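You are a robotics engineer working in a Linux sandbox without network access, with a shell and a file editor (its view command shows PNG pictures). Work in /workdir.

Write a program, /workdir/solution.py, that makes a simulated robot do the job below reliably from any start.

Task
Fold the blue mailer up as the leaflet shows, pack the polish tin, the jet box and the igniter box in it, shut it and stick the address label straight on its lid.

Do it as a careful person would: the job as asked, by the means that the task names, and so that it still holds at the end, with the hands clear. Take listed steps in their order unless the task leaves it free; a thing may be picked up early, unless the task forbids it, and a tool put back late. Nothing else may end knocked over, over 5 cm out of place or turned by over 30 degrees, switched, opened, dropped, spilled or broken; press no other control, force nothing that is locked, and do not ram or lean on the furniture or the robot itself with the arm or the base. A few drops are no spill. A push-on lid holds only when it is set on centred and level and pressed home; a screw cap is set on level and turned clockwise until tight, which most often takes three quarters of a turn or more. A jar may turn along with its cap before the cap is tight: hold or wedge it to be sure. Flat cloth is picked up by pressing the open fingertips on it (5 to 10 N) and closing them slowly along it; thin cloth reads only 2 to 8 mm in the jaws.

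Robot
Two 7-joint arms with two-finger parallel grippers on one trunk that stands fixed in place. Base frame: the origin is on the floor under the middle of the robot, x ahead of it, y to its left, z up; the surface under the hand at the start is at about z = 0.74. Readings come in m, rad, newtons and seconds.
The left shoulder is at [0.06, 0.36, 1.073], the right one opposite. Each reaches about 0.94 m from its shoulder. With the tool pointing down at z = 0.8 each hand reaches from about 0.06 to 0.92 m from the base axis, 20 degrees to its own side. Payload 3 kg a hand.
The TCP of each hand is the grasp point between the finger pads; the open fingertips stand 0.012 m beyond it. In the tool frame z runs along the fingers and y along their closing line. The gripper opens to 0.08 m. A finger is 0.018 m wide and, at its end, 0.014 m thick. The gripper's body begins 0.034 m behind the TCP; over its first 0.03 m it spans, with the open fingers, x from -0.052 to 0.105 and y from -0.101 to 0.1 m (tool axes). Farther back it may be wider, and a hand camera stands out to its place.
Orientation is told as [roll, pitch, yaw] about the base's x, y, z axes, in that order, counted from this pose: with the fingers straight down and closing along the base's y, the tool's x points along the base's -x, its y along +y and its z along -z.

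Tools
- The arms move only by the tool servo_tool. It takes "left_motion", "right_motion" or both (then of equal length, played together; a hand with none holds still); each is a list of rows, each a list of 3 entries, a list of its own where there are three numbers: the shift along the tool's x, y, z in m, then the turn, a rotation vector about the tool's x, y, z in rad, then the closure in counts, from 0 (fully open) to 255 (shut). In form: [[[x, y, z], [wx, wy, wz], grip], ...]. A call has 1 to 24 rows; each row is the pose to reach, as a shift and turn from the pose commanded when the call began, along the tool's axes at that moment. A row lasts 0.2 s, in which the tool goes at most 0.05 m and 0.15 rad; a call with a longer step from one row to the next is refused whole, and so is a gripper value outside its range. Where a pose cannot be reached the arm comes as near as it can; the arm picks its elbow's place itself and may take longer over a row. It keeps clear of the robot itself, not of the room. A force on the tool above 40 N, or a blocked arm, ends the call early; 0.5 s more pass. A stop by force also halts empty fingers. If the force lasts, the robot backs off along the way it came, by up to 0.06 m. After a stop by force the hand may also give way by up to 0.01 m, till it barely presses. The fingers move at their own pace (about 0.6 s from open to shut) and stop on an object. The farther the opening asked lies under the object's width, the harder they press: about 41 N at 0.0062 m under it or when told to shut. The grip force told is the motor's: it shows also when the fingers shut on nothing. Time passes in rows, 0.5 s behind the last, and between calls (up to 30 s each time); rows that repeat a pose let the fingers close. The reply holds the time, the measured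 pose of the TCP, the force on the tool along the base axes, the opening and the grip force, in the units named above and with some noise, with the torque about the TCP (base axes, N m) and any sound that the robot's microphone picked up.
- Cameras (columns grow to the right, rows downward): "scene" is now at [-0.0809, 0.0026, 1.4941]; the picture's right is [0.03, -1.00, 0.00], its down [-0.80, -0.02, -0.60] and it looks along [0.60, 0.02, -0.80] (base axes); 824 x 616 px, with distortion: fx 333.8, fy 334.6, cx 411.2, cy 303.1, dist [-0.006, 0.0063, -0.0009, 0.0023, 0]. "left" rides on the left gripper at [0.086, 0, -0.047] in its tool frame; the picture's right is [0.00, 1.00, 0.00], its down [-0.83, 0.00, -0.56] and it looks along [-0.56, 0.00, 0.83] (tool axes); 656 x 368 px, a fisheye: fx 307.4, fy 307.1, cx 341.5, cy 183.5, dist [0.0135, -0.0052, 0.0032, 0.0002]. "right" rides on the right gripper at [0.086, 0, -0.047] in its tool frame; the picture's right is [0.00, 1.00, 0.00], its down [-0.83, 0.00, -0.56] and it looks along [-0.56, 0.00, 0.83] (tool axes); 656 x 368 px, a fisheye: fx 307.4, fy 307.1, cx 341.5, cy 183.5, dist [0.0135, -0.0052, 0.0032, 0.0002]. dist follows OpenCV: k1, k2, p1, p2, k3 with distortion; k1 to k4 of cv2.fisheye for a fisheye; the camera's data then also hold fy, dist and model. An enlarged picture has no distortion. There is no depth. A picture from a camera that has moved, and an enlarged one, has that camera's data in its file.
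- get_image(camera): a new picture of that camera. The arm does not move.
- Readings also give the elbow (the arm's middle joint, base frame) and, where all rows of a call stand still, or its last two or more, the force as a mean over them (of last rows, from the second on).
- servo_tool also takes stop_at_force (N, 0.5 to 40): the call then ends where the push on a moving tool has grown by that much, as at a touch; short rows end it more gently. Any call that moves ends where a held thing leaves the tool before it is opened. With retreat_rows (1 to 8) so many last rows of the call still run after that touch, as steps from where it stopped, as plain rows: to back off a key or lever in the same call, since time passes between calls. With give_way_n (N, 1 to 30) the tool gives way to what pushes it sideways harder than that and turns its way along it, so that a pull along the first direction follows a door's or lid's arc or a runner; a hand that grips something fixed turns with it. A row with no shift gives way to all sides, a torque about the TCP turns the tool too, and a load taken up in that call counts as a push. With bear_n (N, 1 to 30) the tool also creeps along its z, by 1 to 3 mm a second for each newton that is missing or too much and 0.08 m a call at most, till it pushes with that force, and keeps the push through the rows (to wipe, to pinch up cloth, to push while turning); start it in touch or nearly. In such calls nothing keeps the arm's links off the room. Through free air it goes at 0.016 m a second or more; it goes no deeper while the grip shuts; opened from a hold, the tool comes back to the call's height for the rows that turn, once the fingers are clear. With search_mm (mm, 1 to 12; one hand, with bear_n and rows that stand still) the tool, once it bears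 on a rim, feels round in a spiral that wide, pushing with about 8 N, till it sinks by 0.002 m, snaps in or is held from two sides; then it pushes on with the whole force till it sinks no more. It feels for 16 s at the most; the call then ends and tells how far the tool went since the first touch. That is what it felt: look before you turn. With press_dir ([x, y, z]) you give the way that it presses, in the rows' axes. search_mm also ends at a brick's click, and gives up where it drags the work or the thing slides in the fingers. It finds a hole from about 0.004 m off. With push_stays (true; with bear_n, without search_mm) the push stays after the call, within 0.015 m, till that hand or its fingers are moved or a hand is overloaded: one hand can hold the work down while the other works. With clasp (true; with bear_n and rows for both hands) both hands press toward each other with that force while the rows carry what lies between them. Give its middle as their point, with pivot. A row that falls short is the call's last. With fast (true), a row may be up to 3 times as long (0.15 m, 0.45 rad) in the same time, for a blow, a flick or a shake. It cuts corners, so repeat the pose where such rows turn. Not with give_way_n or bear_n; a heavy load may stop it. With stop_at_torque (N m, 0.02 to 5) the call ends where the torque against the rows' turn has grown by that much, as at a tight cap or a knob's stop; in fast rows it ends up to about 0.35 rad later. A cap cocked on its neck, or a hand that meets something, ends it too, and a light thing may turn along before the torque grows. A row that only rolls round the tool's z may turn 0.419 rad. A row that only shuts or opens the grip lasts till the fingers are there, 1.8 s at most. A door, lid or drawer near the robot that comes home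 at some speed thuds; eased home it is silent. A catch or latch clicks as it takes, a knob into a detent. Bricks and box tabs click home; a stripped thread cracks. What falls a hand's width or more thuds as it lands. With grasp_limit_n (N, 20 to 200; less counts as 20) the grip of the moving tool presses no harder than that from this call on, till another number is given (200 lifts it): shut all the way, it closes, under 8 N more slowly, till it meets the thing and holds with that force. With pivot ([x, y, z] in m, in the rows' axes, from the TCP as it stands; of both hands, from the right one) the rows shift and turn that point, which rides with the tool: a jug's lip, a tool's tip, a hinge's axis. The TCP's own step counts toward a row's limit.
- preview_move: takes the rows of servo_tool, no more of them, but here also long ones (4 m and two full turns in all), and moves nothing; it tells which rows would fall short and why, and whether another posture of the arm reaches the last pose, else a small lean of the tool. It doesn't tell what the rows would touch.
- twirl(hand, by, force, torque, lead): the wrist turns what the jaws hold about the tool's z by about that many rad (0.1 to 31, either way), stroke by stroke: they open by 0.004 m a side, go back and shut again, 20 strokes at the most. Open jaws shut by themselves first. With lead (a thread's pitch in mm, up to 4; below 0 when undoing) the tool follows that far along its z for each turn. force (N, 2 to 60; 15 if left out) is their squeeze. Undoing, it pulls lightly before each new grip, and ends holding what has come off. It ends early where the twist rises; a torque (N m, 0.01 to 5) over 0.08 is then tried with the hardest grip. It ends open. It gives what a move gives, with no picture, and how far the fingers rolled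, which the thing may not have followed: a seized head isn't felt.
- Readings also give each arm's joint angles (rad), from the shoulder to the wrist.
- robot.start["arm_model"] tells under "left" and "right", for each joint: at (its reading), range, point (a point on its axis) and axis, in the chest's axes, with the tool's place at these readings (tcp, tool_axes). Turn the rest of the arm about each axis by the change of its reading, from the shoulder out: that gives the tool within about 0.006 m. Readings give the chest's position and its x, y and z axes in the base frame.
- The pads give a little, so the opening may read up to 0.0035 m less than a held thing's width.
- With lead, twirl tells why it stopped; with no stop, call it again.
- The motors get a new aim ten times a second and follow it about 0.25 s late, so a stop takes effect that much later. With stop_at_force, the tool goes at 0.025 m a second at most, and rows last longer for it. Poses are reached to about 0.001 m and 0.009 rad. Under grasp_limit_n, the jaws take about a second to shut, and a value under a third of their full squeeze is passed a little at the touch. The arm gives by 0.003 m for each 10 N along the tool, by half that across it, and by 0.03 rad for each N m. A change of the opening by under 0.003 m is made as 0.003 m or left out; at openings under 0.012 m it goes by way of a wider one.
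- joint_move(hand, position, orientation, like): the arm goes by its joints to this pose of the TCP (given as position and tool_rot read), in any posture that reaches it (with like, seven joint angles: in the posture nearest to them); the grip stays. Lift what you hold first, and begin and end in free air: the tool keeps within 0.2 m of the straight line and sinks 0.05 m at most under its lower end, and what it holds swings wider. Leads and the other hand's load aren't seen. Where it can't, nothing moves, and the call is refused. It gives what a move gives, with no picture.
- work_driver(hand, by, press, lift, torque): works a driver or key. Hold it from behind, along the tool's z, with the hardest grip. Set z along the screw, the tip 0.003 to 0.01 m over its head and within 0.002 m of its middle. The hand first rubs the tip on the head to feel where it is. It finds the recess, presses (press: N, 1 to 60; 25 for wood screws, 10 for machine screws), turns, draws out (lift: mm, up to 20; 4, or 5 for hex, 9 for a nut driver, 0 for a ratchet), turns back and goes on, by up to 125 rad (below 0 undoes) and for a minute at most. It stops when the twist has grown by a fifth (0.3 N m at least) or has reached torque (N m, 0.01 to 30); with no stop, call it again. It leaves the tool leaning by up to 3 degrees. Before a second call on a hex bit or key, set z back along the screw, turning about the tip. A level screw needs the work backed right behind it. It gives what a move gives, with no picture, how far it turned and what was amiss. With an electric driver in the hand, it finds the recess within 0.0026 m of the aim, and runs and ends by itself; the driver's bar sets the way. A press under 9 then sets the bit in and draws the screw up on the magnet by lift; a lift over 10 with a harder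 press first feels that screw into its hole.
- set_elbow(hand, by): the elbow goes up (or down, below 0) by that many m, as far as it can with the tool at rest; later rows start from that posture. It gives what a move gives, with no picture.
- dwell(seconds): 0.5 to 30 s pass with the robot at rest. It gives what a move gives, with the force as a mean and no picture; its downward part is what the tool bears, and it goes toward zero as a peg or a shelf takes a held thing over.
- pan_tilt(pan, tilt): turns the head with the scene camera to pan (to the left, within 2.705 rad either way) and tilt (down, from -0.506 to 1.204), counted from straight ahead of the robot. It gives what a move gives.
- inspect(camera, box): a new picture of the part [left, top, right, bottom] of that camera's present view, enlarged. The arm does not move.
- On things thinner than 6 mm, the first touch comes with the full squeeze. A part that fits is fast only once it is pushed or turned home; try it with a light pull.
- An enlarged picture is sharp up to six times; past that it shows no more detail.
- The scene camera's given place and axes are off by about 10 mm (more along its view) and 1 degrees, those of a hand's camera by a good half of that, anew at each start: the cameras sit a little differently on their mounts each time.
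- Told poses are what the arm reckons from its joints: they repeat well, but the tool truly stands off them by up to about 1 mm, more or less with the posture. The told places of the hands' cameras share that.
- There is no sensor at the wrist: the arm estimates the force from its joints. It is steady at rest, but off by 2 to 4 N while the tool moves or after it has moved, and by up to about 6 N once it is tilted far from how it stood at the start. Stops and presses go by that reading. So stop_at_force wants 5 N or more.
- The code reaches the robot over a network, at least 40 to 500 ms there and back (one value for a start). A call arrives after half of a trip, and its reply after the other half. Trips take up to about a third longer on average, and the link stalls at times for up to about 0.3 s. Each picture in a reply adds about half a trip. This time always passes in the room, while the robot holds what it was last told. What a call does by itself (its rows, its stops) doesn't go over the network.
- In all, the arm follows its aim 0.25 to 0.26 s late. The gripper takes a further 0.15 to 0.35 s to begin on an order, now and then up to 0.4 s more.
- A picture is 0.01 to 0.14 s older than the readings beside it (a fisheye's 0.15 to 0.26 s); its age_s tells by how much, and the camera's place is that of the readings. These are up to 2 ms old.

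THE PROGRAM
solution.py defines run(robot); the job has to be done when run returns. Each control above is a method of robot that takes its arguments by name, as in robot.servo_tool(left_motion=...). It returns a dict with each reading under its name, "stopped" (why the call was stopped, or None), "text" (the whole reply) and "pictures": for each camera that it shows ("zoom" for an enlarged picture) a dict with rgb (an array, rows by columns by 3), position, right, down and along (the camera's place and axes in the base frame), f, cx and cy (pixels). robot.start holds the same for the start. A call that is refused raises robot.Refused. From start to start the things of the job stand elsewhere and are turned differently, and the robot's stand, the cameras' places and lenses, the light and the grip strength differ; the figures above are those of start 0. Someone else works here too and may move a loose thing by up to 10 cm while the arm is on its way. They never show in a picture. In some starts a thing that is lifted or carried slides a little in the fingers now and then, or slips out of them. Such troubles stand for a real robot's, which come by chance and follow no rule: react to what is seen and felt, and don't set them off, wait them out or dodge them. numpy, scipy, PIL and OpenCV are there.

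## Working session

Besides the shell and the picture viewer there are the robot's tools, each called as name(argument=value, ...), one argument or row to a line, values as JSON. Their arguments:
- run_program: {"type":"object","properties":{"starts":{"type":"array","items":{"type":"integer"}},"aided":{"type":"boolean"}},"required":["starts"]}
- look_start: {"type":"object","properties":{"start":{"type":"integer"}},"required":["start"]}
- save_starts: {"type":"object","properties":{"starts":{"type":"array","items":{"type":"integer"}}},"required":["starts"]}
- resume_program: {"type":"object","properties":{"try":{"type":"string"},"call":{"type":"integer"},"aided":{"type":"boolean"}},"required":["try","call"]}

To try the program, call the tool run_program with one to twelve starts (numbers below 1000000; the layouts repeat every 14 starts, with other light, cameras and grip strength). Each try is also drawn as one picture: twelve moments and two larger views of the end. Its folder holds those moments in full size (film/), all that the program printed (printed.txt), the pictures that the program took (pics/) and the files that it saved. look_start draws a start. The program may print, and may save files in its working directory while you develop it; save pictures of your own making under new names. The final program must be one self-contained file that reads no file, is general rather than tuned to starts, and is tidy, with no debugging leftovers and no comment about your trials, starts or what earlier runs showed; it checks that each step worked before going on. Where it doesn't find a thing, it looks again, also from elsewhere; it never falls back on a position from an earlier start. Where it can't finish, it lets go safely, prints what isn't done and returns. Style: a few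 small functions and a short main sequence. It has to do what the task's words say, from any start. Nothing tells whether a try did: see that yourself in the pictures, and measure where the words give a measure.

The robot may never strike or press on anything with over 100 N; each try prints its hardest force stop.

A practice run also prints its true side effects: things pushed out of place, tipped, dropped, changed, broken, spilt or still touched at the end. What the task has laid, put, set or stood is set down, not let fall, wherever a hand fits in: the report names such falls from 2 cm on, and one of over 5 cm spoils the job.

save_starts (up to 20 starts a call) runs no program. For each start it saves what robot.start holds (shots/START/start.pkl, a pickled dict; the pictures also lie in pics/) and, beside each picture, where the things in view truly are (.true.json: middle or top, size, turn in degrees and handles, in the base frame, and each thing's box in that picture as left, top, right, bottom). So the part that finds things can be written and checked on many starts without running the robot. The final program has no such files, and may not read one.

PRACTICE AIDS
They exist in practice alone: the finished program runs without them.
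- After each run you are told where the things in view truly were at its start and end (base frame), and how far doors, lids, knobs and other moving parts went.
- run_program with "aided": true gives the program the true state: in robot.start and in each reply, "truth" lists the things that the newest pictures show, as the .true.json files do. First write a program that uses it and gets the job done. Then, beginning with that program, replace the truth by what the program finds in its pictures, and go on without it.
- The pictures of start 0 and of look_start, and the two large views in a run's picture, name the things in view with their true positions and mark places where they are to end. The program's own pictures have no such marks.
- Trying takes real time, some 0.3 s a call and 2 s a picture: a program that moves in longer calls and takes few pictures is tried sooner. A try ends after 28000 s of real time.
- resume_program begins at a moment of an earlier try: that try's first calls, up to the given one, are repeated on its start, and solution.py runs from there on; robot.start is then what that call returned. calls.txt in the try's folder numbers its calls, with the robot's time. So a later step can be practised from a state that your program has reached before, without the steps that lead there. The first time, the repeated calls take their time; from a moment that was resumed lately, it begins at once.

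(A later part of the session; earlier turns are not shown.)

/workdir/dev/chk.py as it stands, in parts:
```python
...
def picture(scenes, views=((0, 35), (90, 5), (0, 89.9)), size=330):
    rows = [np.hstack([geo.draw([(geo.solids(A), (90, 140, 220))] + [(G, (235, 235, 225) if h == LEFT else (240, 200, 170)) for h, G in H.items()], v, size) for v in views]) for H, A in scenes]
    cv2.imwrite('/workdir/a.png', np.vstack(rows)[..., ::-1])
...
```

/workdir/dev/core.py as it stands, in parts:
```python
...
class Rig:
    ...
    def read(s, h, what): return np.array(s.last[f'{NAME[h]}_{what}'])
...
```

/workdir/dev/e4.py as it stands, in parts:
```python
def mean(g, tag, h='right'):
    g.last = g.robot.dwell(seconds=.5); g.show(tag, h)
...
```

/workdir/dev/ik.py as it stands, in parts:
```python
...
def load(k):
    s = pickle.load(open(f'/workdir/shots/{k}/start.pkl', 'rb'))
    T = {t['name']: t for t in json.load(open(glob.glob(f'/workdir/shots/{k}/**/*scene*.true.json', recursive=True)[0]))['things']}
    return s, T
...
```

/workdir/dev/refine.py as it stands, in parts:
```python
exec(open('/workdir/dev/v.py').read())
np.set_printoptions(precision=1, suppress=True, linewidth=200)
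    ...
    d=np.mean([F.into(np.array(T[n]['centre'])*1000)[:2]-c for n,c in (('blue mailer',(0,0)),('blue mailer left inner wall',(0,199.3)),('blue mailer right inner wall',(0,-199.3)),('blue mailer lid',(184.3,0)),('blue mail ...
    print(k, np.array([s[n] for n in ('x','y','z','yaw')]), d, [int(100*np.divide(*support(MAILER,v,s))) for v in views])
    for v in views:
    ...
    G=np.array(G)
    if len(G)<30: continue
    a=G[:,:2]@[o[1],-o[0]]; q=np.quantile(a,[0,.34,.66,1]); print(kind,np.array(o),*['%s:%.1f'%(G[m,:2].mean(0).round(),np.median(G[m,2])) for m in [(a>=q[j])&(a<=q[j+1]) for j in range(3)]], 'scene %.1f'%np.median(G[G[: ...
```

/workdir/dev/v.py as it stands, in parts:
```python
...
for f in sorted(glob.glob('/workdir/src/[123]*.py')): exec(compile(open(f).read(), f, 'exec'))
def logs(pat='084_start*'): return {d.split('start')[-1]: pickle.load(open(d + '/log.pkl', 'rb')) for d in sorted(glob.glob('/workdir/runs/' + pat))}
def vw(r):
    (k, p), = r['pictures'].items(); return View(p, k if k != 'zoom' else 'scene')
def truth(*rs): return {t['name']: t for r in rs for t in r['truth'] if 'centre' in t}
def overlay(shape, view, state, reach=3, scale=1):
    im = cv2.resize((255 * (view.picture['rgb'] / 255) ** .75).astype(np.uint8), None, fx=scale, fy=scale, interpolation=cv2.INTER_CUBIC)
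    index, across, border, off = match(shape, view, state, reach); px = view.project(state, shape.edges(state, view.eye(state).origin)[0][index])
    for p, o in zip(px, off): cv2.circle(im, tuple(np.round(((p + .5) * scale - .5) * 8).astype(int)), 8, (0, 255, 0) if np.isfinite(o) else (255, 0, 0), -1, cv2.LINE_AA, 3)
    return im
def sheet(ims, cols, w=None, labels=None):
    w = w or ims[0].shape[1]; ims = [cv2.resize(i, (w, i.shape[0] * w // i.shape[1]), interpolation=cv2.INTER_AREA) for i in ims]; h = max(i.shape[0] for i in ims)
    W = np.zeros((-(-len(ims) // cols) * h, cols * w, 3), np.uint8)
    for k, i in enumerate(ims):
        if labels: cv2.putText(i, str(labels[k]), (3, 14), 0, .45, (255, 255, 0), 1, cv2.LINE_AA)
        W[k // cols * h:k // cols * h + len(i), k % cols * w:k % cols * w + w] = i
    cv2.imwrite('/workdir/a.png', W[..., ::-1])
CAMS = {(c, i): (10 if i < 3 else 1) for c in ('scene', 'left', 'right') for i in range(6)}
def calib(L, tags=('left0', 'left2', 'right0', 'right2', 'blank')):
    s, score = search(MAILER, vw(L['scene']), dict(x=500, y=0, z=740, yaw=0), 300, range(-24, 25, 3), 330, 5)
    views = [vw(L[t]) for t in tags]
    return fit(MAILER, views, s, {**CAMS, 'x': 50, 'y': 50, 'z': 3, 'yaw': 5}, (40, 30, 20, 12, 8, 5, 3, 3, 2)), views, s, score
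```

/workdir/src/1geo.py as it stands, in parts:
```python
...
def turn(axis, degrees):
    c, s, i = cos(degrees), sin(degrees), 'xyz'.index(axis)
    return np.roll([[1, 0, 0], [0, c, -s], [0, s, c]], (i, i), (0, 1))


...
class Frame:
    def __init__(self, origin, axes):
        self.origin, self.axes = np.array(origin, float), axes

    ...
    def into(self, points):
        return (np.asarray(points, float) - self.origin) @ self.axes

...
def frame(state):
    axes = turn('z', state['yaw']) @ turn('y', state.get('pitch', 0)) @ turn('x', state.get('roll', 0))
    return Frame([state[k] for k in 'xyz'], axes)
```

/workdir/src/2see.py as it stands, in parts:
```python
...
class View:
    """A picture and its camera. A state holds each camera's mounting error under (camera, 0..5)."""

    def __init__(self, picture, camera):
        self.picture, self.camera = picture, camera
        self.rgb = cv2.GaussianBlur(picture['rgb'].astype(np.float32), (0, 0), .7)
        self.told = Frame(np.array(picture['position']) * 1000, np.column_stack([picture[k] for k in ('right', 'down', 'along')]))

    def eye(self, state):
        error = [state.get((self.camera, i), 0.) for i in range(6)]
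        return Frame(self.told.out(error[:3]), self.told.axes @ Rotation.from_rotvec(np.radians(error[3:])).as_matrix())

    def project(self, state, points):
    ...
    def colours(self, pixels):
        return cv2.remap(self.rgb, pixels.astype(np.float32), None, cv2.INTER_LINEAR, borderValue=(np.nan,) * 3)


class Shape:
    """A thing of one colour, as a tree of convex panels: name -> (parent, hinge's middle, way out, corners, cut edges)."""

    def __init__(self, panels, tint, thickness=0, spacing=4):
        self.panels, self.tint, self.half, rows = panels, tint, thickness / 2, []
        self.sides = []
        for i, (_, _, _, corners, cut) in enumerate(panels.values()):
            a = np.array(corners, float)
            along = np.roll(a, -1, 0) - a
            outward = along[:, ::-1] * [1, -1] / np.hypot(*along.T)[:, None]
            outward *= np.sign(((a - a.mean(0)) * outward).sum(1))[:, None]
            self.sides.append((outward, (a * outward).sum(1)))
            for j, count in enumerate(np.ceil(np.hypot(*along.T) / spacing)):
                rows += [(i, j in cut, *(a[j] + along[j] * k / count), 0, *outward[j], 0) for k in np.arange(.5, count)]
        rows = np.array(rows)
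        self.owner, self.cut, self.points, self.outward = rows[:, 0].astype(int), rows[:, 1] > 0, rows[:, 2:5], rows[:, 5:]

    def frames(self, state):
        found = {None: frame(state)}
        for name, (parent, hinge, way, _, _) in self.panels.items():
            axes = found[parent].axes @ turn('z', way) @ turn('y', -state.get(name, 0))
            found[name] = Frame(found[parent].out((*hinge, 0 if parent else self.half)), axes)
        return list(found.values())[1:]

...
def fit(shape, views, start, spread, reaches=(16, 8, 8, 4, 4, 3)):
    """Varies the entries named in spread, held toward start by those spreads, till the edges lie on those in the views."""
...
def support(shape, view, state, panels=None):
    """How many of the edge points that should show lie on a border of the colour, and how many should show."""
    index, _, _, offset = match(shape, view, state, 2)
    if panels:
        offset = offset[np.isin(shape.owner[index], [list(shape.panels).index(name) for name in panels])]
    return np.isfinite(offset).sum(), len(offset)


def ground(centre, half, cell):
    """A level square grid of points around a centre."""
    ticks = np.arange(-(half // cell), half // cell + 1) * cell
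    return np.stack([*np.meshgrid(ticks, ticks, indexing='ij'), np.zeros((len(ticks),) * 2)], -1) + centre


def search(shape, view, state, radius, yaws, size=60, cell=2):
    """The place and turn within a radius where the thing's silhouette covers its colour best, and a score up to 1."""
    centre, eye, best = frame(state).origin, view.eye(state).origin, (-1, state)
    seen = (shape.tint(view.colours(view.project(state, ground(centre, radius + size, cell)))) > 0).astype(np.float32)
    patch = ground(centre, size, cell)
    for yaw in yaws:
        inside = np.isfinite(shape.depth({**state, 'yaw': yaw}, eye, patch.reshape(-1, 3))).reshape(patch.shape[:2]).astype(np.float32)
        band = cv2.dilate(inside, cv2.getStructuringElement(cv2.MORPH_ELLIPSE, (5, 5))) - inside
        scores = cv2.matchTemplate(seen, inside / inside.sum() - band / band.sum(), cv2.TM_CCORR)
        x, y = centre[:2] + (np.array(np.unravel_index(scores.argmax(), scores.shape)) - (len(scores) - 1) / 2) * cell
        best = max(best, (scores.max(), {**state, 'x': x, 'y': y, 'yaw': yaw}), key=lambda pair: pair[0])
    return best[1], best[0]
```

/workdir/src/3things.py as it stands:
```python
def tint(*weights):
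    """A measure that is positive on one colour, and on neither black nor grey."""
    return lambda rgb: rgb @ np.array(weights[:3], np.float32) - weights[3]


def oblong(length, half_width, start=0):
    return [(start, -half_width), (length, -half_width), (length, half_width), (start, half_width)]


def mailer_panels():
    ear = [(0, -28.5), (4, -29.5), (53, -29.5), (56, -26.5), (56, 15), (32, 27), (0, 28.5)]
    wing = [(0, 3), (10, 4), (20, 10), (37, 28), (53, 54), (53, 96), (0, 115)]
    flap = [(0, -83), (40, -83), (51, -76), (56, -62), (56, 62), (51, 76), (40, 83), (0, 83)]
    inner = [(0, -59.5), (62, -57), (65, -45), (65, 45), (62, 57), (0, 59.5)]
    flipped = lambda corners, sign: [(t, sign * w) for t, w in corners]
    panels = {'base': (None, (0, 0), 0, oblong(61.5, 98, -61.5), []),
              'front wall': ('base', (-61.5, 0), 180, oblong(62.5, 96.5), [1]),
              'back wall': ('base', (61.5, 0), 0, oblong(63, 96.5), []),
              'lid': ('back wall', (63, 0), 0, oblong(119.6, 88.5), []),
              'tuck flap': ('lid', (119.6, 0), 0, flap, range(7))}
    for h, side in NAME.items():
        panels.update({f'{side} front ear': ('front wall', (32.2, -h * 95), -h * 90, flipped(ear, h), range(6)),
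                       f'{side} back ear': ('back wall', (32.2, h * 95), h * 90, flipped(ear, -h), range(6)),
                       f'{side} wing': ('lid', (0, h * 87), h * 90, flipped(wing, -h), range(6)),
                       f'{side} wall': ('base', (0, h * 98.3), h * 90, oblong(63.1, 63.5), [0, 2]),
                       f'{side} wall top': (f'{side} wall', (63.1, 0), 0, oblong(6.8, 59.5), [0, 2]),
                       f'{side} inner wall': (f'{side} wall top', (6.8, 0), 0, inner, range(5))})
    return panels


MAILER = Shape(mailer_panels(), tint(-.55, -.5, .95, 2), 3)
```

```bash
cd /workdir && python3 - <<'E'
s=open('src/2see.py').read()
s=s.replace('''    def __init__(self, picture, camera):
        self.picture, self.camera = picture, camera
        self.rgb = cv2.GaussianBlur(picture['rgb'].astype(np.float32), (0, 0), .7)''','''    def __init__(self, picture, camera, white=1):
        self.picture, self.camera = picture, camera
        self.rgb = cv2.GaussianBlur((picture['rgb'] / white).astype(np.float32), (0, 0), .7)''')
s=s.replace('''def search(shape''','''def table_colour(view):
    """The table is the commonest colour in front of the robot; all colours are measured against it."""
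    return np.nanmedian(view.colours(view.project({}, ground((0, 0, 0), 500, 20) * [.4, 1, 1] + (580, 0, TABLE))), (0, 1))


def search(shape''')
open('src/2see.py','w').write(s)
s=open('src/1geo.py').read().replace("TIP = (","TABLE = 740\nTIP = (")
open('src/1geo.py','w').write(s)
s=open('src/3things.py').read()
s=s.replace("tint(-.55, -.5, .95, 2)","tint(-.55, -.5, 1, .06)")
s=s.replace("[(0, -28.5), (4, -29.5), (53, -29.5), (56, -26.5), (56, 15), (32, 27), (0, 28.5)]","[(0, -28.5), (4, -29), (55, -29), (58.5, -25.5), (58.5, 14), (32, 27), (0, 28.7)]")
s=s.replace("[(0, 3), (10, 4), (20, 10), (37, 28), (53, 54), (53, 96), (0, 115)]","[(0, 3.2), (10, 4.6), (20, 10), (38.5, 27), (55, 53), (55, 94), (0, 113.8)]")
s=s.replace("[(0, -59.5), (62, -57), (65, -45), (65, 45), (62, 57), (0, 59.5)]","[(0, -59.3), (62.3, -56.5), (63.3, -45), (63.3, 45), (62.3, 56.5), (0, 59.3)]")
open('src/3things.py','w').write(s)
s=open('dev/v.py').read()
s=s.replace('''def logs(pat='084_start*'): return {d.split('start')[-1]: pickle.load(open(d + '/log.pkl', 'rb')) for d in sorted(glob.glob('/workdir/runs/' + pat))}
def vw(r):
    (k, p), = r['pictures'].items(); return View(p, k if k != 'zoom' else 'scene')''','''def logs(pat='084_start*'):
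    out = {d.split('start')[-1]: pickle.load(open(d + '/log.pkl', 'rb')) for d in sorted(glob.glob('/workdir/runs/' + pat))}
    for L in out.values():
        W = {c: table_colour(vw(L[t])) for c, t in (('scene', 'scene'), ('left', 'left0'), ('right', 'right0'))}
        for r in L.values(): r['white'] = W
    return out
def vw(r):
    (k, p), = r['pictures'].items(); k = k if k != 'zoom' else 'scene'; return View(p, k, r['white'][k] if 'white' in r else 1)''')
open('dev/v.py','w').write(s)
s=open('dev/refine.py').read()
s=s.replace("print(k, np","print(k, L['scene']['white'].values(), '\\n ', np")
open('dev/refine.py','w').write(s)
E
python3 dev/refine.py
```

```text
11 dict_values([array([143.3, 125.4, 115.8], dtype=float32), array([165.6, 140.7, 136.6], dtype=float32), array([133.6, 108.3, 110.5], dtype=float32)]) 
  [519.5 -55.3 738.2   8. ] [-0.9 -0.7] [94, 95, 92, 93, 93, 91, 84]
4 dict_values([array([112.1, 101.9, 100.8], dtype=float32), array([88.9, 81.4, 92.5], dtype=float32), array([112.2, 100. ,  95.1], dtype=float32)]) 
  [522.5  83.9 739.1  -9.2] [-0.8  0.3] [88, 68, 72, 95, 83, 86, 84]
6 dict_values([array([ 94.1,  91.1, 103.1], dtype=float32), array([90.2, 75.2, 83.8], dtype=float32), array([79.9, 83. , 94.6], dtype=float32)]) 
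  [565.7  14.9 740.2   1. ] [-0.1  1.6] [96, 91, 90, 89, 78, 70, 84]
8 dict_values([array([124.9, 111.9,  97.6], dtype=float32), array([134.1, 117.9, 101.8], dtype=float32), array([122.3, 106.7,  97.3], dtype=float32)]) 
  [ 366.3 -164.1  738.6   -0.9] [-0.4 -0.9] [94, 82, 86, 93, 90, 89, 77]
front wall [1. 0.] [62. 81.]:0.9 [62. 51.]:1.0 [62. 21.]:0.8 scene 0.3
back wall [0. 1.] [61. 96.]:0.0 [61. 96.]:0.0 [61. 96.]:0.0 scene 0.2
back wall [1. 0.] [63. 95.]:-0.3 [63. 93.]:-0.1 [63. 91.]:0.3 scene 0.3
lid [0. 1.] [60. 88.]:0.5 [114.  88.]:0.4 [118.  88.]:-0.5 scene 0.0
lid [1. 0.] [120.  87.]:0.1 [120.  87.]:0.1 [120.  87.]:0.1 scene -0.2
tuck flap [0. 1.] [ 8. 83.]:-0.2 [20. 83.]:-0.2 [32. 83.]:-0.4 scene -0.1
tuck flap [0.5 0.8] [43. 81.]:-0.2 [46. 79.]:0.2 [48. 78.]:0.2 scene -0.4
tuck flap [0.9 0.3] [52. 72.]:1.0 [54. 69.]:1.8 [55. 66.]:1.7 scene 0.3
tuck flap [1. 0.] [56. 50.]:1.5 [56. 30.]:1.5 [56. 11.]:1.5 scene 0.2
front ear [-0.1 -1. ] [  3. -29.]:-1.5 [  3. -29.]:-1.5 [  3. -29.]:-1.5 scene 0.1
front ear [ 0.7 -0.7] [ 58. -26.]:-1.4 [ 57. -27.]:-1.5 [ 56. -28.]:-1.5 scene 0.1
front ear [1. 0.] [58.  6.]:-0.6 [58. -6.]:-0.4 [ 58. -18.]:-0.5 scene 0.3
front ear [0.4 0.9] [37. 25.]:0.3 [45. 20.]:-0.1 [53. 16.]:-0.7 scene -0.2
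front ear [0.1 1. ] [ 7. 28.]:0.6 [16. 28.]:0.4 [25. 27.]:0.3 scene -0.1
back ear [-0.1 -1. ] [  3. -29.]:-1.1 [  3. -29.]:-1.1 [  3. -29.]:-1.0 scene -0.2
back ear [ 0.7 -0.7] [ 58. -26.]:-1.4 [ 57. -27.]:-1.4 [ 56. -28.]:-1.5 scene -0.7
back ear [1. 0.] [58.  6.]:-0.6 [58. -6.]:-0.5 [ 58. -18.]:-0.5 scene -0.0
back ear [0.4 0.9] [37. 25.]:0.1 [45. 20.]:-0.2 [54. 16.]:-0.8 scene 0.0
back ear [0.1 1. ] [ 7. 28.]:0.4 [16. 28.]:0.3 [25. 27.]:0.1 scene 0.3
wing [ 0.1 -1. ] [8. 4.]:-0.6 [7. 4.]:-0.8 [4. 4.]:-1.0 scene 0.1
wing [ 0.5 -0.9] [17.  8.]:-0.0 [15.  7.]:-0.1 [13.  6.]:-0.1 scene 0.5
wing [ 0.7 -0.7] [35. 23.]:-0.3 [29. 19.]:0.3 [24. 14.]:0.2 scene 0.8
wing [ 0.8 -0.5] [52. 48.]:-0.7 [47. 40.]:-0.4 [42. 32.]:-0.7 scene 0.2
wing [1. 0.] [55. 87.]:-0.5 [55. 73.]:-0.4 [55. 60.]:-0.5 scene -0.3
wing [0.3 0.9] [ 11. 110.]:0.3 [ 28. 104.]:0.4 [44. 98.]:0.3 scene -0.3
wall [0. 1.] [54. 64.]:-0.5 [57. 64.]:-0.3 [59. 64.]:-0.4 scene -0.3
wall [1. 0.] [63. 62.]:0.9 [63. 62.]:0.9 [63. 62.]:0.9 scene 2.1
wall top [0. 1.] [ 2. 60.]:0.6 [ 4. 60.]:-0.5 [ 5. 60.]:-0.6 scene -0.1
inner wall [0. 1.] [12. 59.]:-0.4 [31. 58.]:-0.5 [50. 57.]:-0.6 scene -0.2
inner wall [1.  0.1] [63. 53.]:-1.0 [63. 51.]:-0.8 [63. 47.]:-1.0 scene 0.0
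inner wall [1. 0.] [63. 36.]:-0.1 [63. 21.]:-0.5 [63.  9.]:-1.3 scene 0.2
```

```bash
cd /workdir && python3 - <<'E'
s=open('src/2see.py').read()
a=s.index('def table_colour'); b=s.index('def search')
s=s[:a]+'''def table_colour(view):
    """The table is the commonest light colour in front of the robot; all colours are measured against it."""
    seen = view.colours(view.project({}, ground((0, 0, 0), 500, 20) * [.4, 1, 1] + (620, 0, TABLE))).reshape(-1, 3)
    low, high = np.nanpercentile(seen[:, 0], [60, 85])
    return np.median(seen[(seen[:, 0] >= low) & (seen[:, 0] <= high)], 0)


'''+s[b:]
open('src/2see.py','w').write(s)
s=open('dev/refine.py').read()
s=s.replace("L['scene']['white'].values(), '\\n '","*L['scene']['white'].values(), '\\n '").replace("if len(G)<30: continue","if len(G)<150: continue")
open('dev/refine.py','w').write(s)
E
python3 dev/refine.py
```

```text
11 [156.5 137.2 114.4] [196.5 170.8 139.3] [187.3 148.4 114.2] 
  [519.4 -55.5 738.7   8. ] [-0.8 -0.6] [90, 90, 83, 90, 89, 86, 80]
4 [133.1 120.2  99.9] [135.1 117.9  95.5] [132.9 118.4  97.5] 
  [522.2  82.9 739.5  -8.7] [-0.6  1.2] [90, 79, 83, 91, 79, 82, 75]
6 [139.6 125.  103.7] [128.6 111.5  87.6] [133.1 119.8  99.6] 
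  [565.5  15.7 740.6   0.7] [0.  0.9] [91, 84, 77, 90, 87, 87, 76]
8 [131.9 119.1  99.1] [143.8 128.  105.1] [140.8 125.6 101.4] 
  [ 366.3 -164.   738.8   -0.9] [-0.4 -0.9] [93, 80, 79, 88, 86, 86, 73]
front wall [1. 0.] [62. 80.]:0.7 [62. 49.]:0.7 [62. 19.]:0.6 scene 0.3
tuck flap [0. 1.] [ 8. 83.]:-0.0 [20. 83.]:-0.1 [32. 83.]:-0.2 scene -0.0
tuck flap [0.5 0.8] [43. 81.]:-0.2 [46. 79.]:0.3 [48. 78.]:0.1 scene -0.4
tuck flap [0.9 0.3] [52. 72.]:0.7 [54. 69.]:1.5 [55. 66.]:1.5 scene 0.4
tuck flap [1. 0.] [56. 50.]:1.3 [56. 30.]:1.3 [56. 11.]:1.3 scene 0.1
front ear [1. 0.] [58.  6.]:-0.7 [58. -6.]:-0.6 [ 58. -18.]:-0.7 scene 0.3
front ear [0.4 0.9] [37. 25.]:-0.1 [45. 20.]:-0.4 [53. 16.]:-0.9 scene -0.3
front ear [0.1 1. ] [ 5. 28.]:0.5 [16. 28.]:0.2 [25. 27.]:-0.1 scene -0.2
back ear [1. 0.] [58.  6.]:-0.7 [58. -6.]:-0.7 [ 58. -18.]:-0.7 scene 0.0
back ear [0.4 0.9] [37. 25.]:-0.0 [45. 20.]:-0.2 [54. 16.]:-0.8 scene -0.0
back ear [0.1 1. ] [ 7. 28.]:0.5 [16. 28.]:0.4 [25. 27.]:0.3 scene 0.4
wing [ 0.5 -0.9] [17.  8.]:0.5 [15.  7.]:0.5 [13.  6.]:0.5 scene 0.5
wing [ 0.7 -0.7] [35. 23.]:0.3 [29. 19.]:0.8 [24. 14.]:0.8 scene 0.8
wing [ 0.8 -0.5] [52. 48.]:-0.3 [47. 40.]:-0.1 [42. 32.]:-0.3 scene 0.2
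wing [1. 0.] [55. 87.]:-0.6 [55. 73.]:-0.4 [55. 60.]:-0.5 scene -0.1
wing [0.3 0.9] [ 11. 110.]:-0.0 [ 28. 104.]:0.0 [44. 98.]:-0.0 scene -0.2
wall [0. 1.] [56. 64.]:-0.1 [59. 64.]:-0.2 [61. 64.]:-0.2 scene -0.2
wall top [0. 1.] [ 2. 60.]:1.6 [ 4. 60.]:-0.2 [ 5. 60.]:-0.4 scene 1.1
inner wall [0. 1.] [12. 59.]:-0.1 [31. 58.]:-0.2 [50. 57.]:-0.3 scene -0.2
inner wall [1.  0.1] [63. 53.]:-1.4 [63. 51.]:-1.4 [63. 49.]:-1.4 scene -0.0
inner wall [1. 0.] [63. 36.]:0.2 [63. 21.]:-0.3 [63.  9.]:-1.8 scene 1.3
```

```bash
cd /workdir && python3 - <<'E'
s=open('src/3things.py').read()
s=s.replace("[(0, -59.3), (62.3, -56.5), (63.3, -45), (63.3, 45), (62.3, 56.5), (0, 59.3)]","[(0, -59.3), (62, -56.5), (62, 56.5), (0, 59.3)]").replace("inner, range(5)","inner, range(3)")
open('src/3things.py','w').write(s)
E
cat > dev/t.py <<'E'
exec(open('/workdir/dev/v.py').read())
np.set_printoptions(precision=2, suppress=True, linewidth=200)
old=Shape.edges
def edges(self, state, eye):
    P,O,A=old(self,state,eye); F=frame(state); q=F.into(P)*[1+state.get('su',0)/100,1+state.get('sv',0)/100,1]
    return F.out(q)+O*state.get('b%d'%(eye[2]>1300),0),O,A
Shape.edges=edges
for k, L in logs().items():
    s, views, s0, score = calib(L, ('left0','left1','left2','right0','right1','right2','blank'))
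    for name,V in (('wrist',views[:-1]),('scene',views[-1:])):
        r=fit(MAILER,V,dict(s,z=740),{**{k:3*v for k,v in CAMS.items()},'x':50,'y':50,'yaw':5,'su':2,'sv':2 if name=='wrist' else .001,'b0':2,'b1':2},(3,3,2,2))
        print(k,name,np.array([r[n] for n in ('x','y','yaw','su','sv','b0','b1')]),*[np.array([r[c,i] for i in range(6)]) for c in (('left','right') if name=='wrist' else ('scene',))])
E
python3 dev/t.py
```

```text
11 wrist [519.26 -55.45   7.99   0.55  -0.15  -0.26   0.  ] [ 3.44 -2.4   6.59  0.21 -0.35 -0.18] [-0.3  -4.66 -1.75  0.68 -0.07  0.03]
11 scene [522.48 -53.94   7.9    0.65  -0.     0.    -0.57] [ -3.12  -7.05 -16.     0.85   0.51   0.55]
4 wrist [522.3   82.71  -8.6   -0.06  -0.71  -0.15   0.  ] [ -4.37  10.03 -11.62   0.52   0.18  -0.94] [-6.05  4.11 -9.67  0.53  0.9  -0.92]
4 scene [525.14  81.17  -8.6    0.76  -0.     0.    -0.55] [17.05  4.15 35.33  0.33 -0.63 -1.13]
6 wrist [565.75  15.89   0.53  -0.15  -0.79  -0.17   0.  ] [ 2.32 -2.93 -3.88 -0.39 -0.63 -0.45] [11.35 -3.07  8.62  0.08 -0.01  0.39]
6 scene [568.95  15.82   0.72   0.89  -0.     0.    -0.62] [-2.81  4.48 20.48  0.7  -0.88  0.2 ]
8 wrist [ 366.38 -164.1    -0.88   -0.02   -0.7    -0.09    0.  ] [ 0.93  2.99 -9.46 -0.09  0.47  0.63] [ 1.56  0.94  3.87 -0.01 -0.02  0.37]
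8 scene [ 370.47 -162.31   -1.      0.72   -0.      0.     -0.64] [-3.89  7.95 -5.15  0.27  0.56 -0.58]
```

```bash
cd /workdir && python3 - <<'E'
s=open('src/3things.py').read()
s=s.replace("(55, -29), (58.5, -25.5), (58.5, 14)","(54.5, -29), (58, -25.5), (58, 13.7)").replace("(38.5, 27), (55, 53), (55, 94)","(39, 27), (54.5, 53), (54.5, 94.3)")
s=s.replace("(62, -56.5), (62, 56.5)","(61.3, -56.5), (61.3, 56.5)").replace("(40, -83), (51, -76), (56, -62), (56, 62), (51, 76), (40, 83)","(40, -83), (51.7, -76), (57.2, -62), (57.2, 62), (51.7, 76), (40, 83)").replace("oblong(62.5, 96.5)","oblong(62.9, 96.5)")
open('src/3things.py','w').write(s)
E
python3 dev/t.py | cut -c1-70; python3 - <<'E'
exec(open('/workdir/dev/v.py').read())
np.set_printoptions(precision=2, suppress=True, linewidth=200)
ims=[];S={}
for k, L in logs().items():
    T=truth(*L.values()); m=T['blue mailer']['centre']; d=np.array(T['blue mailer left inner wall']['centre'])-T['blue mailer right inner wall']['centre']
    s, views, s0, score = calib(L, ('left0','left1','left2','right0','right1','right2','blank'))
    s=fit(MAILER,views,dict(s,yaw=np.degrees(np.arctan2(-d[0],d[1])),z=740),{**CAMS,'x':5,'y':5},(6,4,3,3)); S[k]=s
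    for n,t in [(n,t) for n in ('polish tin','jet box','igniter box') for t in (n,'wide')]+[('polish tin','left0'),('address label','label wrist')]:
        v=vw(L[t]); c=v.colours(v.project(s,ground(np.array(T[n]['centre'])*1000+[0,0,8*(n[0]!='a')],60,.5)[::-1,::-1])); ims.append((np.nan_to_num(c)*140).clip(0,255).astype(np.uint8))
pickle.dump(S,open('/tmp/S.pkl','wb')); sheet(ims,8)
E
```

```text
11 wrist [519.27 -55.41   7.96   0.29   0.16  -0.17   0.  ] [ 2.81 -2.
11 scene [521.25 -54.37   7.87   0.49  -0.     0.    -0.5 ] [ -1.45  -
4 wrist [522.32  82.71  -8.62  -0.29  -0.4   -0.05   0.  ] [ -4.9    9
4 scene [523.52  81.59  -8.57   0.4   -0.     0.    -0.39] [15.34  7.2
6 wrist [565.69  15.91   0.52  -0.29  -0.4   -0.12   0.  ] [ 1.81 -2.8
6 scene [566.77  15.7    0.58   0.39  -0.     0.    -0.36] [-4.74  7.2
8 wrist [ 366.44 -164.05   -0.94   -0.25   -0.37   -0.09    0.  ] [ 0.
8 scene [ 368.6  -163.06   -1.01    0.42   -0.      0.     -0.39] [-1.
```

View /workdir/a.png

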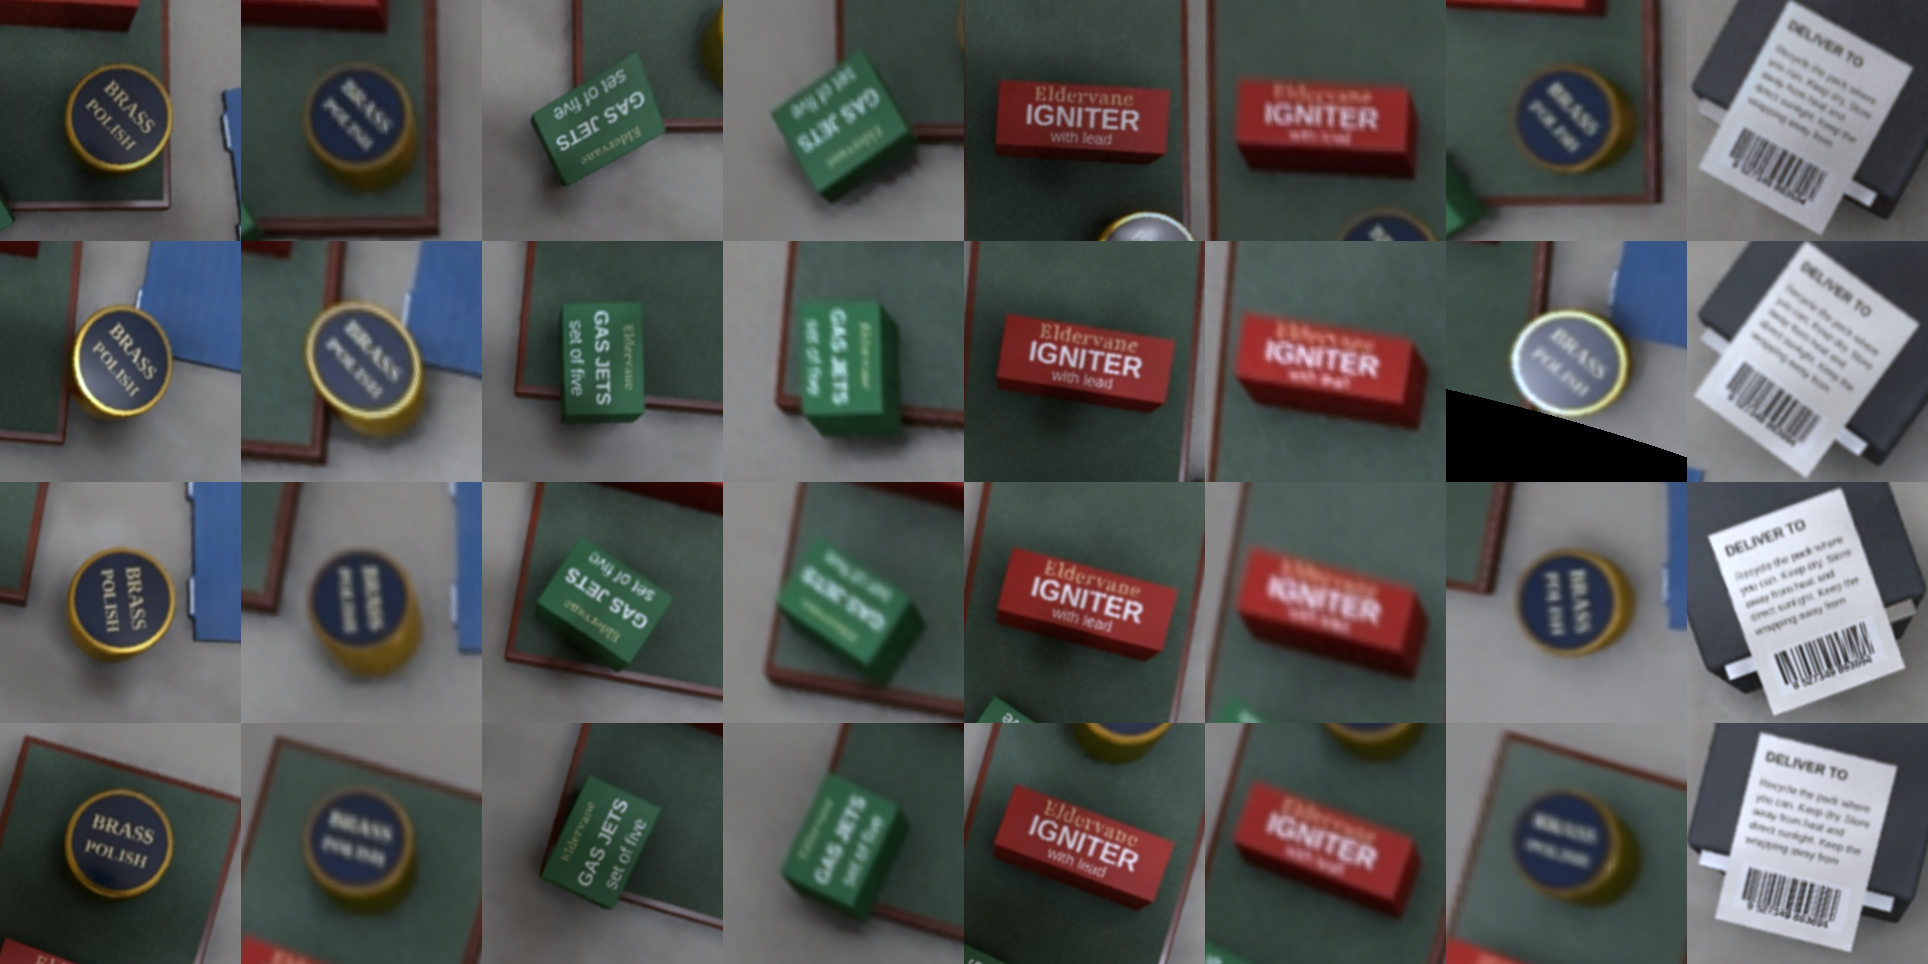

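```bash
cd /workdir && python3 - <<'E'
s=open('src/2see.py').read()
s=s.replace("def __init__(self, panels, tint, thickness=0, spacing=4):\n        self.panels, self.tint, self.half, rows = panels, tint, thickness / 2, []\n        self.sides = []","def __init__(self, panels, tint, size, thickness=0, fold=0):\n        self.panels, self.tint, self.size, self.half, self.fold = panels, tint, size, thickness / 2, fold\n        self.sides, rows = [], []")
s=s.replace("np.hypot(*along.T) / spacing)","np.hypot(*along.T) / (2 + self.half))").replace("-state.get(name, 0))","-state.get(name, self.fold if parent else 0))")
s=s.replace("def search(shape, view, state, radius, yaws, size=60, cell=2):","def search(shape, view, state, radius, yaws):")
s=s.replace("    centre, eye, best = frame(state).origin, view.eye(state).origin, (-1, state)\n","    centre, eye, best = frame(state).origin, view.eye(state).origin, (-1, state)\n    size, cell = shape.size, 1.5 + 2 * shape.half\n")
s=s.replace("ground(centre, radius + size, cell)","ground(centre, radius + size, cell)")
open('src/2see.py','w').write(s)
s=open('src/3things.py').read()
s=s[:s.index('MAILER = ')]+'''def carton_panels(length, width, height):
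    panels = {'top': (None, (0, 0), 0, oblong(length / 2, width / 2, -length / 2), [])}
    for way, out, across in ((0, length, width), (90, width, length), (180, length, width), (270, width, length)):
        panels[way] = ('top', (cos(way) * out / 2, sin(way) * out / 2), way, oblong(height, across / 2), [])
    return panels


def sheet_panels(corners):
    return {'top': (None, (0, 0), 0, corners, range(len(corners)))}


MAILER = Shape(mailer_panels(), tint(-.55, -.5, 1, .06), 330, thickness=3)
LABEL = Shape(sheet_panels(oblong(47.5, 35, -47.5)), tint(1, 0, 0, .8), 70)
TIN = Shape(sheet_panels([(24 * cos(a), 24 * sin(a)) for a in range(0, 360, 15)]), lambda rgb: rgb[..., 2] - .85 * rgb[..., :2].min(-1), 40)
JETS = Shape(carton_panels(56, 40, 17), tint(-1.25, 1, -.35, .03), 60, fold=-90)
IGNITER = Shape(carton_panels(85, 32, 17), tint(1, -1.2, -1.2, .03), 70, fold=-90)
'''
open('src/3things.py','w').write(s)
s=open('dev/v.py').read().replace(", 330, 5)",")")
open('dev/v.py','w').write(s)
E
cat > dev/t.py <<'E'
exec(open('/workdir/dev/v.py').read())
np.set_printoptions(precision=1, suppress=True, linewidth=200)
S=pickle.load(open('/tmp/S.pkl','rb')); ims=[]
SP=dict(x=10,y=10,z=8,yaw=10,pitch=6,roll=6)
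for k, L in logs().items():
    T=truth(*L.values()); cal={n:v for n,v in S[k].items() if isinstance(n,tuple)}
    for n,sh,yaws in (('polish tin',TIN,[0]),('jet box',JETS,range(0,180,10)),('igniter box',IGNITER,range(0,180,10)),('address label',LABEL,range(-60,61,8))):
        t0=time.time(); lab=sh is LABEL; c=np.array(T[n]['centre'])*1000; w=vw(L['wide'])
        s,score=search(sh,w,dict(cal,x=540,y=-380 if lab else 330,z=815 if lab else 763,yaw=0),270,yaws); t1=time.time()-t0
        v=vw(L['label wrist' if lab else n]); s2,score2=search(sh,v,s,40,yaws); out=[]
        for V in ([v],[vw(L['label']) if lab else w],[v,vw(L['label']) if lab else w]):
            r=fit(sh,V,s2,SP,(10,6,4,3,3)); out.append(np.r_[frame(r).out((0,0,0 if lab else -8.5))-c,(r['yaw']-T[n]['yaw']-90*lab+90)%180-90 if sh is not TIN else 0])
        print(k,n[:3],'%.2f %.2f t%.1f'%(score,score2,t1),(np.array([s['x'],s['y']])-c[:2]),*out,'tilt %.0f/%d'%(np.hypot(r['pitch'],r['roll']),T[n]['tilt']),[int(100*np.divide(*support(sh,x,r))) for x in V])
        p=v.project(r,c).astype(int); ims.append(np.pad(overlay(sh,v,r),((90,90),(90,90),(0,0)))[p[1]:p[1]+180,p[0]:p[0]+180])
sheet(ims,8,230)
for k in range(14):
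    st=pickle.load(open(f'/workdir/shots/{k}/start.pkl','rb')); T={t['name']:t for t in json.load(open(glob.glob(f'/workdir/shots/{k}/**/*scene*.true.json',recursive=True)[0]))['things']}
    v=View(st['pictures']['scene'],'scene'); v=View(v.picture,'scene',table_colour(v)); o=[]
    for n,sh,yaws,y,z in (('blue mailer',MAILER,range(-24,25,3),0,740),('polish tin',TIN,[0],330,763),('jet box',JETS,range(0,180,10),330,763),('igniter box',IGNITER,range(0,180,10),330,763),('address label',LABEL,range(-60,61,8),-380,815)):
        s,score=search(sh,v,dict(x=540,y=y,z=z,yaw=0),270,yaws); o.append('%.2f %s'%(score,(np.array([s['x'],s['y']])-np.array(T[n]['centre'][:2])*1000).round()))
    print(k,*o)
E
python3 dev/t.py
```

```text
11 pol 0.75 0.94 t0.0 [5. 3.] [ 2.2  0.2 -1.3  0. ] [ 6.4  3.5 -6.6  0. ] [ 1.6  0.6 -0.3  0. ] tilt 2/0 [100, 88]
11 jet 0.16 0.00 t0.2 [1. 4.] [-38.   22.   -2.5  22. ] [-44.7  23.3  -5.1  19.7] [-44.7  23.3  -5.1  19.7] tilt 1/17 [0, 9]
11 ign 0.57 0.50 t0.1 [4. 1.] [ 2.4  0.9 -1.5 -1.2] [ 8.   4.  -6.4 -0.5] [ 2.   1.2 -0.5 -0.7] tilt 2/0 [91, 72]
11 add 0.66 0.58 t0.1 [1. 1.] [ 11.7 -15.3  -6.2 -89.1] [  8.2 -12.3  -0.   89.7] [  6.3 -15.1   0.2  89.2] tilt 2/0 [46, 22]
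4 pol 0.68 0.77 t0.0 [ 0.5 -0.5] [ 0.3  0.4 -0.4  0. ] [ 2.   0.5 -2.5  0. ] [ 0.1  0.4 -0.4  0. ] tilt 6/13 [79, 100]
4 jet 0.60 0.26 t0.1 [5.5 2.5] [ 4.2 -1.9 -4.6  0.9] [ 6.2  4.8 -5.7  1.6] [ 0.7  0.4  1.3 -1.4] tilt 5/0 [35, 53]
4 ign 0.58 0.62 t0.1 [3. 1.] [ 1.9 -0.6 -1.6 -0.7] [ 6.6  4.2 -5.7 -0.5] [ 1.2 -0.2 -0.1  0.2] tilt 1/0 [87, 63]
4 add 0.62 0.54 t0.1 [ 2.5 -1. ] [0.6 0.3 1.5 0.8] [-1.3  0.2  2.3  0.4] [-0.3 -0.2  1.3  0.4] tilt 1/0 [57, 96]
6 pol 0.53 0.72 t0.0 [-3.5 -1. ] [ 1.9 -1.3 -2.2  0. ] [-2.1  1.1  4.9  0. ] [ 1.2 -0.8 -1.   0. ] tilt 2/0 [100, 58]
6 jet 0.48 0.33 t0.1 [2. 0.] [ 2.5 -2.  -1.8  0.1] [ 5.9  3.  -5.2 -1.8] [ 0.7 -1.6  1.7 -0.1] tilt 4/0 [38, 44]/workdir/dev/t.py:13: RuntimeWarning: invalid value encountered in divide
  print(k,n[:3],'%.2f %.2f t%.1f'%(score,score2,t1),(np.array([s['x'],s['y']])-c[:2]),*out,'tilt %.0f/%d'%(np.hypot(r['pitch'],r['roll']),T[n]['tilt']),[int(100*np.divide(*support(sh,x,r))) for x in V])
Traceback (most recent call last):
  File "/workdir/dev/t.py", line 13, in <module>
    print(k,n[:3],'%.2f %.2f t%.1f'%(score,score2,t1),(np.array([s['x'],s['y']])-c[:2]),*out,'tilt %.0f/%d'%(np.hypot(r['pitch'],r['roll']),T[n]['tilt']),[int(100*np.divide(*support(sh,x,r))) for x in V])
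                                                                                                                                                           ~~~^^^^^^^^^^^^^^^^^^^^^^^^^^^^^^^^^
ValueError: cannot convert float NaN to integer
```

View /workdir/a.png

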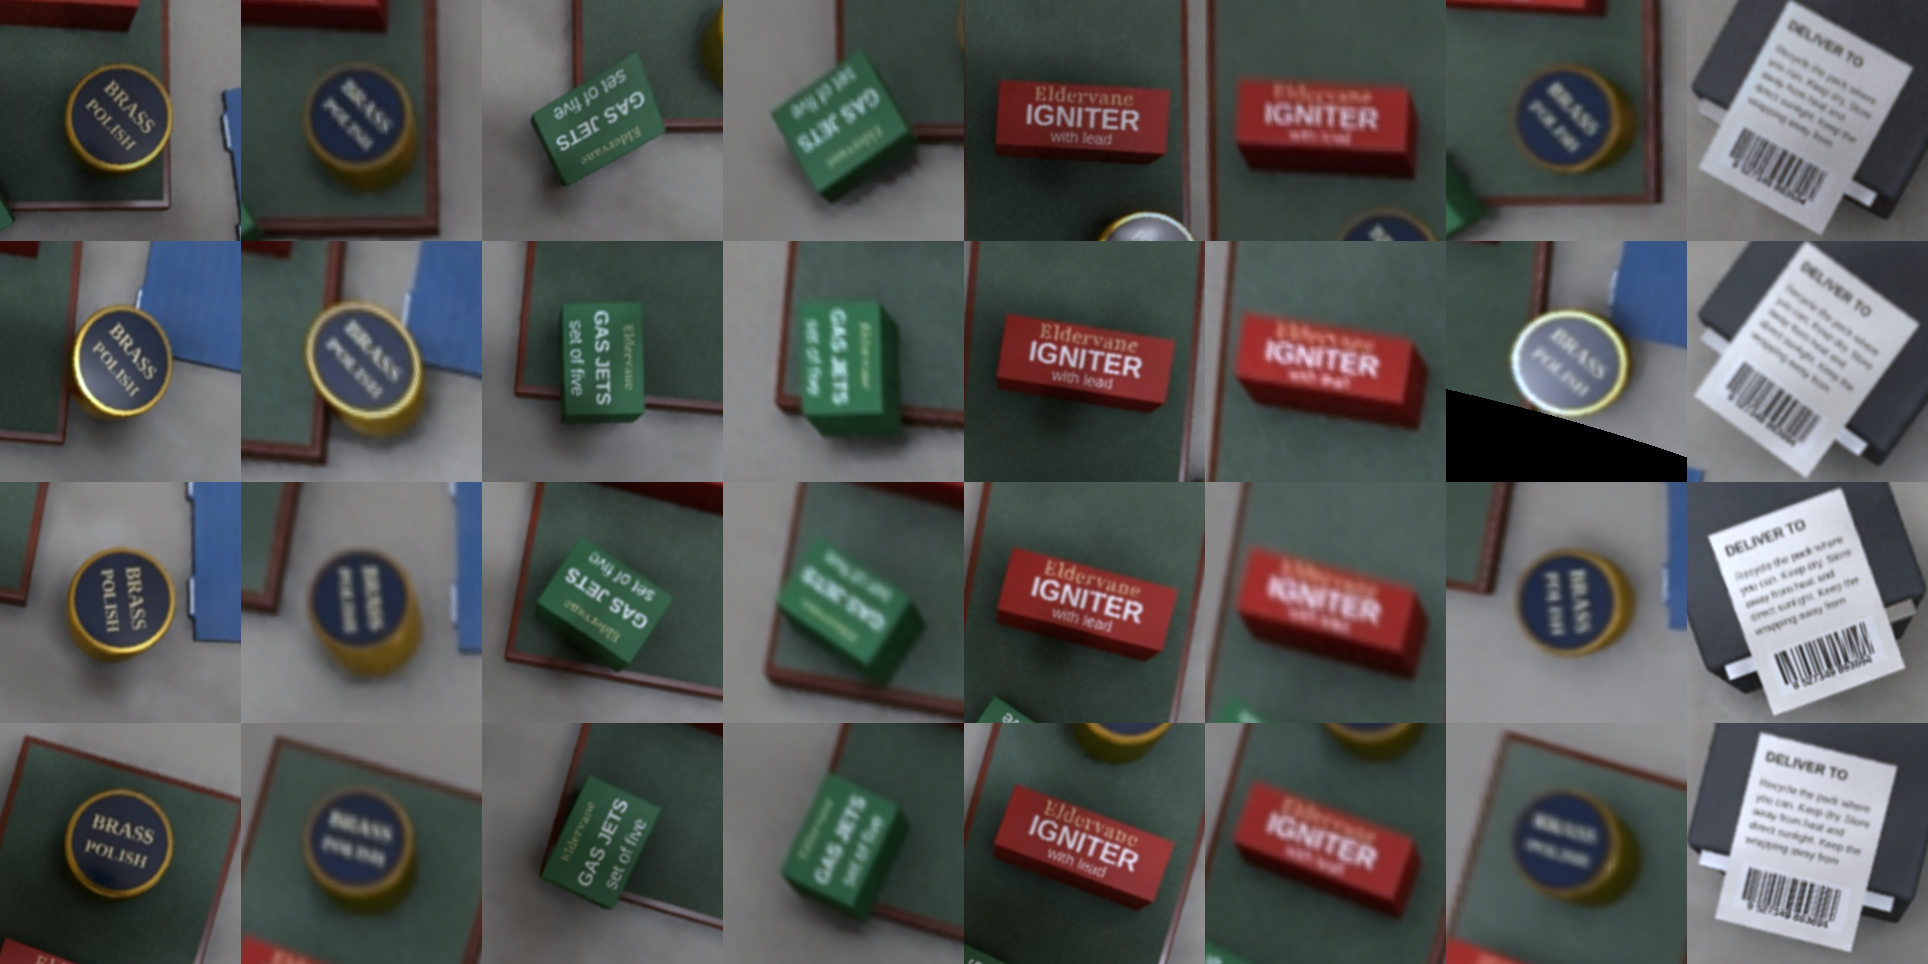

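```bash
cd /workdir && cat > dev/t2.py <<'E'
exec(open('/workdir/dev/v.py').read())
np.set_printoptions(precision=2, suppress=True, linewidth=220)
S=pickle.load(open('/tmp/S.pkl','rb'))
for k, L in logs().items():
    T=truth(*L.values()); s=S[k]
    for tag in ('wide','jet box','igniter box','left0'):
        v=vw(L[tag]); o=[]
        def col(n,pts,dz):
            F=Frame(np.array(T[n]['centre'])*1000+[0,0,dz],turn('z',T[n]['yaw'])); c=v.colours(v.project(s,F.out(pts))[None])[0]; return np.nanmedian(c,0)
        ringp=lambda a,b:[(x*a,y*b,0) for x in np.linspace(-1,1,9) for y in (-1,1)]+[(x*a,y*b,0) for y in np.linspace(-1,1,9) for x in (-1,1)]
        j=col('jet box',ringp(24,16),8); b=col('spares board',ringp(45,100),4); i=col('igniter box',ringp(38,13),8); r=col('spares board',ringp(63,123),4); t=col('polish tin',ringp(14,14),8)
        print(k,tag[:4],'jet',j,'%.2f %.2f'%(j[0]/j[1],j[2]/j[1]),'board',b,'%.2f %.2f'%(b[0]/b[1],b[2]/b[1]),'ign',i,'%.2f'%(i[1:].mean()/i[0]),'rim',r,'%.2f'%(r[1:].mean()/r[0]))
E
python3 dev/t2.py 2>&1 | grep -v Warn
```

```text
  F=Frame(np.array(T[n]['centre'])*1000+[0,0,dz],turn('z',T[n]['yaw'])); c=v.colours(v.project(s,F.out(pts))[None])[0]; return np.nanmedian(c,0)
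11 wide jet [0.39 0.7  0.54] 0.56 0.77 board [0.45 0.53 0.48] 0.83 0.89 ign [0.95 0.28 0.28] 0.30 rim [0.47 0.31 0.28] 0.63
11 jet  jet [0.41 0.65 0.52] 0.63 0.80 board [0.72 0.73 0.71] 0.98 0.98 ign [1.08 0.36 0.36] 0.33 rim [0.68 0.6  0.53] 0.84
11 igni jet [nan nan nan] nan nan board [0.46 0.53 0.5 ] 0.85 0.93 ign [0.72 0.28 0.26] 0.38 rim [0.52 0.38 0.32] 0.68
11 left jet [0.43 0.77 0.56] 0.55 0.73 board [0.53 0.61 0.57] 0.86 0.93 ign [1.09 0.36 0.35] 0.33 rim [0.61 0.47 0.42] 0.73
4 wide jet [0.39 0.79 0.58] 0.50 0.74 board [0.54 0.65 0.6 ] 0.84 0.92 ign [1.1  0.35 0.34] 0.32 rim [0.54 0.42 0.37] 0.73
4 jet  jet [0.37 0.66 0.5 ] 0.55 0.75 board [0.51 0.61 0.51] 0.84 0.84 ign [1.   0.32 0.32] 0.32 rim [0.53 0.35 0.33] 0.64
4 igni jet [0.36 0.62 0.48] 0.58 0.77 board [0.44 0.55 0.49] 0.80 0.90 ign [0.93 0.34 0.34] 0.37 rim [0.54 0.38 0.33] 0.65
4 left jet [0.41 0.8  0.6 ] 0.51 0.74 board [0.47 0.58 0.55] 0.80 0.94 ign [1.13 0.37 0.37] 0.32 rim [0.64 0.48 0.44] 0.73
6 wide jet [0.39 0.76 0.55] 0.51 0.73 board [0.54 0.65 0.59] 0.83 0.90 ign [1.05 0.32 0.32] 0.31 rim [0.57 0.45 0.39] 0.75
6 jet  jet [0.37 0.66 0.49] 0.56 0.74 board [0.52 0.64 0.53] 0.82 0.83 ign [1.08 0.34 0.34] 0.31 rim [0.57 0.37 0.32] 0.61
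6 igni jet [0.41 0.7  0.54] 0.59 0.78 board [0.49 0.62 0.54] 0.79 0.88 ign [0.91 0.3  0.3 ] 0.34 rim [0.63 0.45 0.41] 0.69
6 left jet [0.44 0.8  0.58] 0.55 0.73 board [0.52 0.65 0.61] 0.81 0.94 ign [1.12 0.34 0.33] 0.30 rim [0.64 0.49 0.44] 0.72
8 wide jet [0.32 0.62 0.45] 0.52 0.73 board [0.39 0.5  0.45] 0.78 0.90 ign [0.99 0.33 0.33] 0.33 rim [0.46 0.34 0.29] 0.68
8 jet  jet [0.31 0.51 0.37] 0.60 0.72 board [0.46 0.56 0.49] 0.81 0.87 ign [1.09 0.39 0.4 ] 0.37 rim [0.6  0.44 0.4 ] 0.70
8 igni jet [0.25 0.43 0.3 ] 0.59 0.69 board [0.44 0.48 0.49] 0.92 1.01 ign [0.93 0.36 0.35] 0.38 rim [0.64 0.46 0.4 ] 0.68
8 left jet [0.4  0.77 0.57] 0.52 0.74 board [0.47 0.56 0.53] 0.85 0.94 ign [1.09 0.35 0.34] 0.31 rim [0.55 0.39 0.35] 0.67
```

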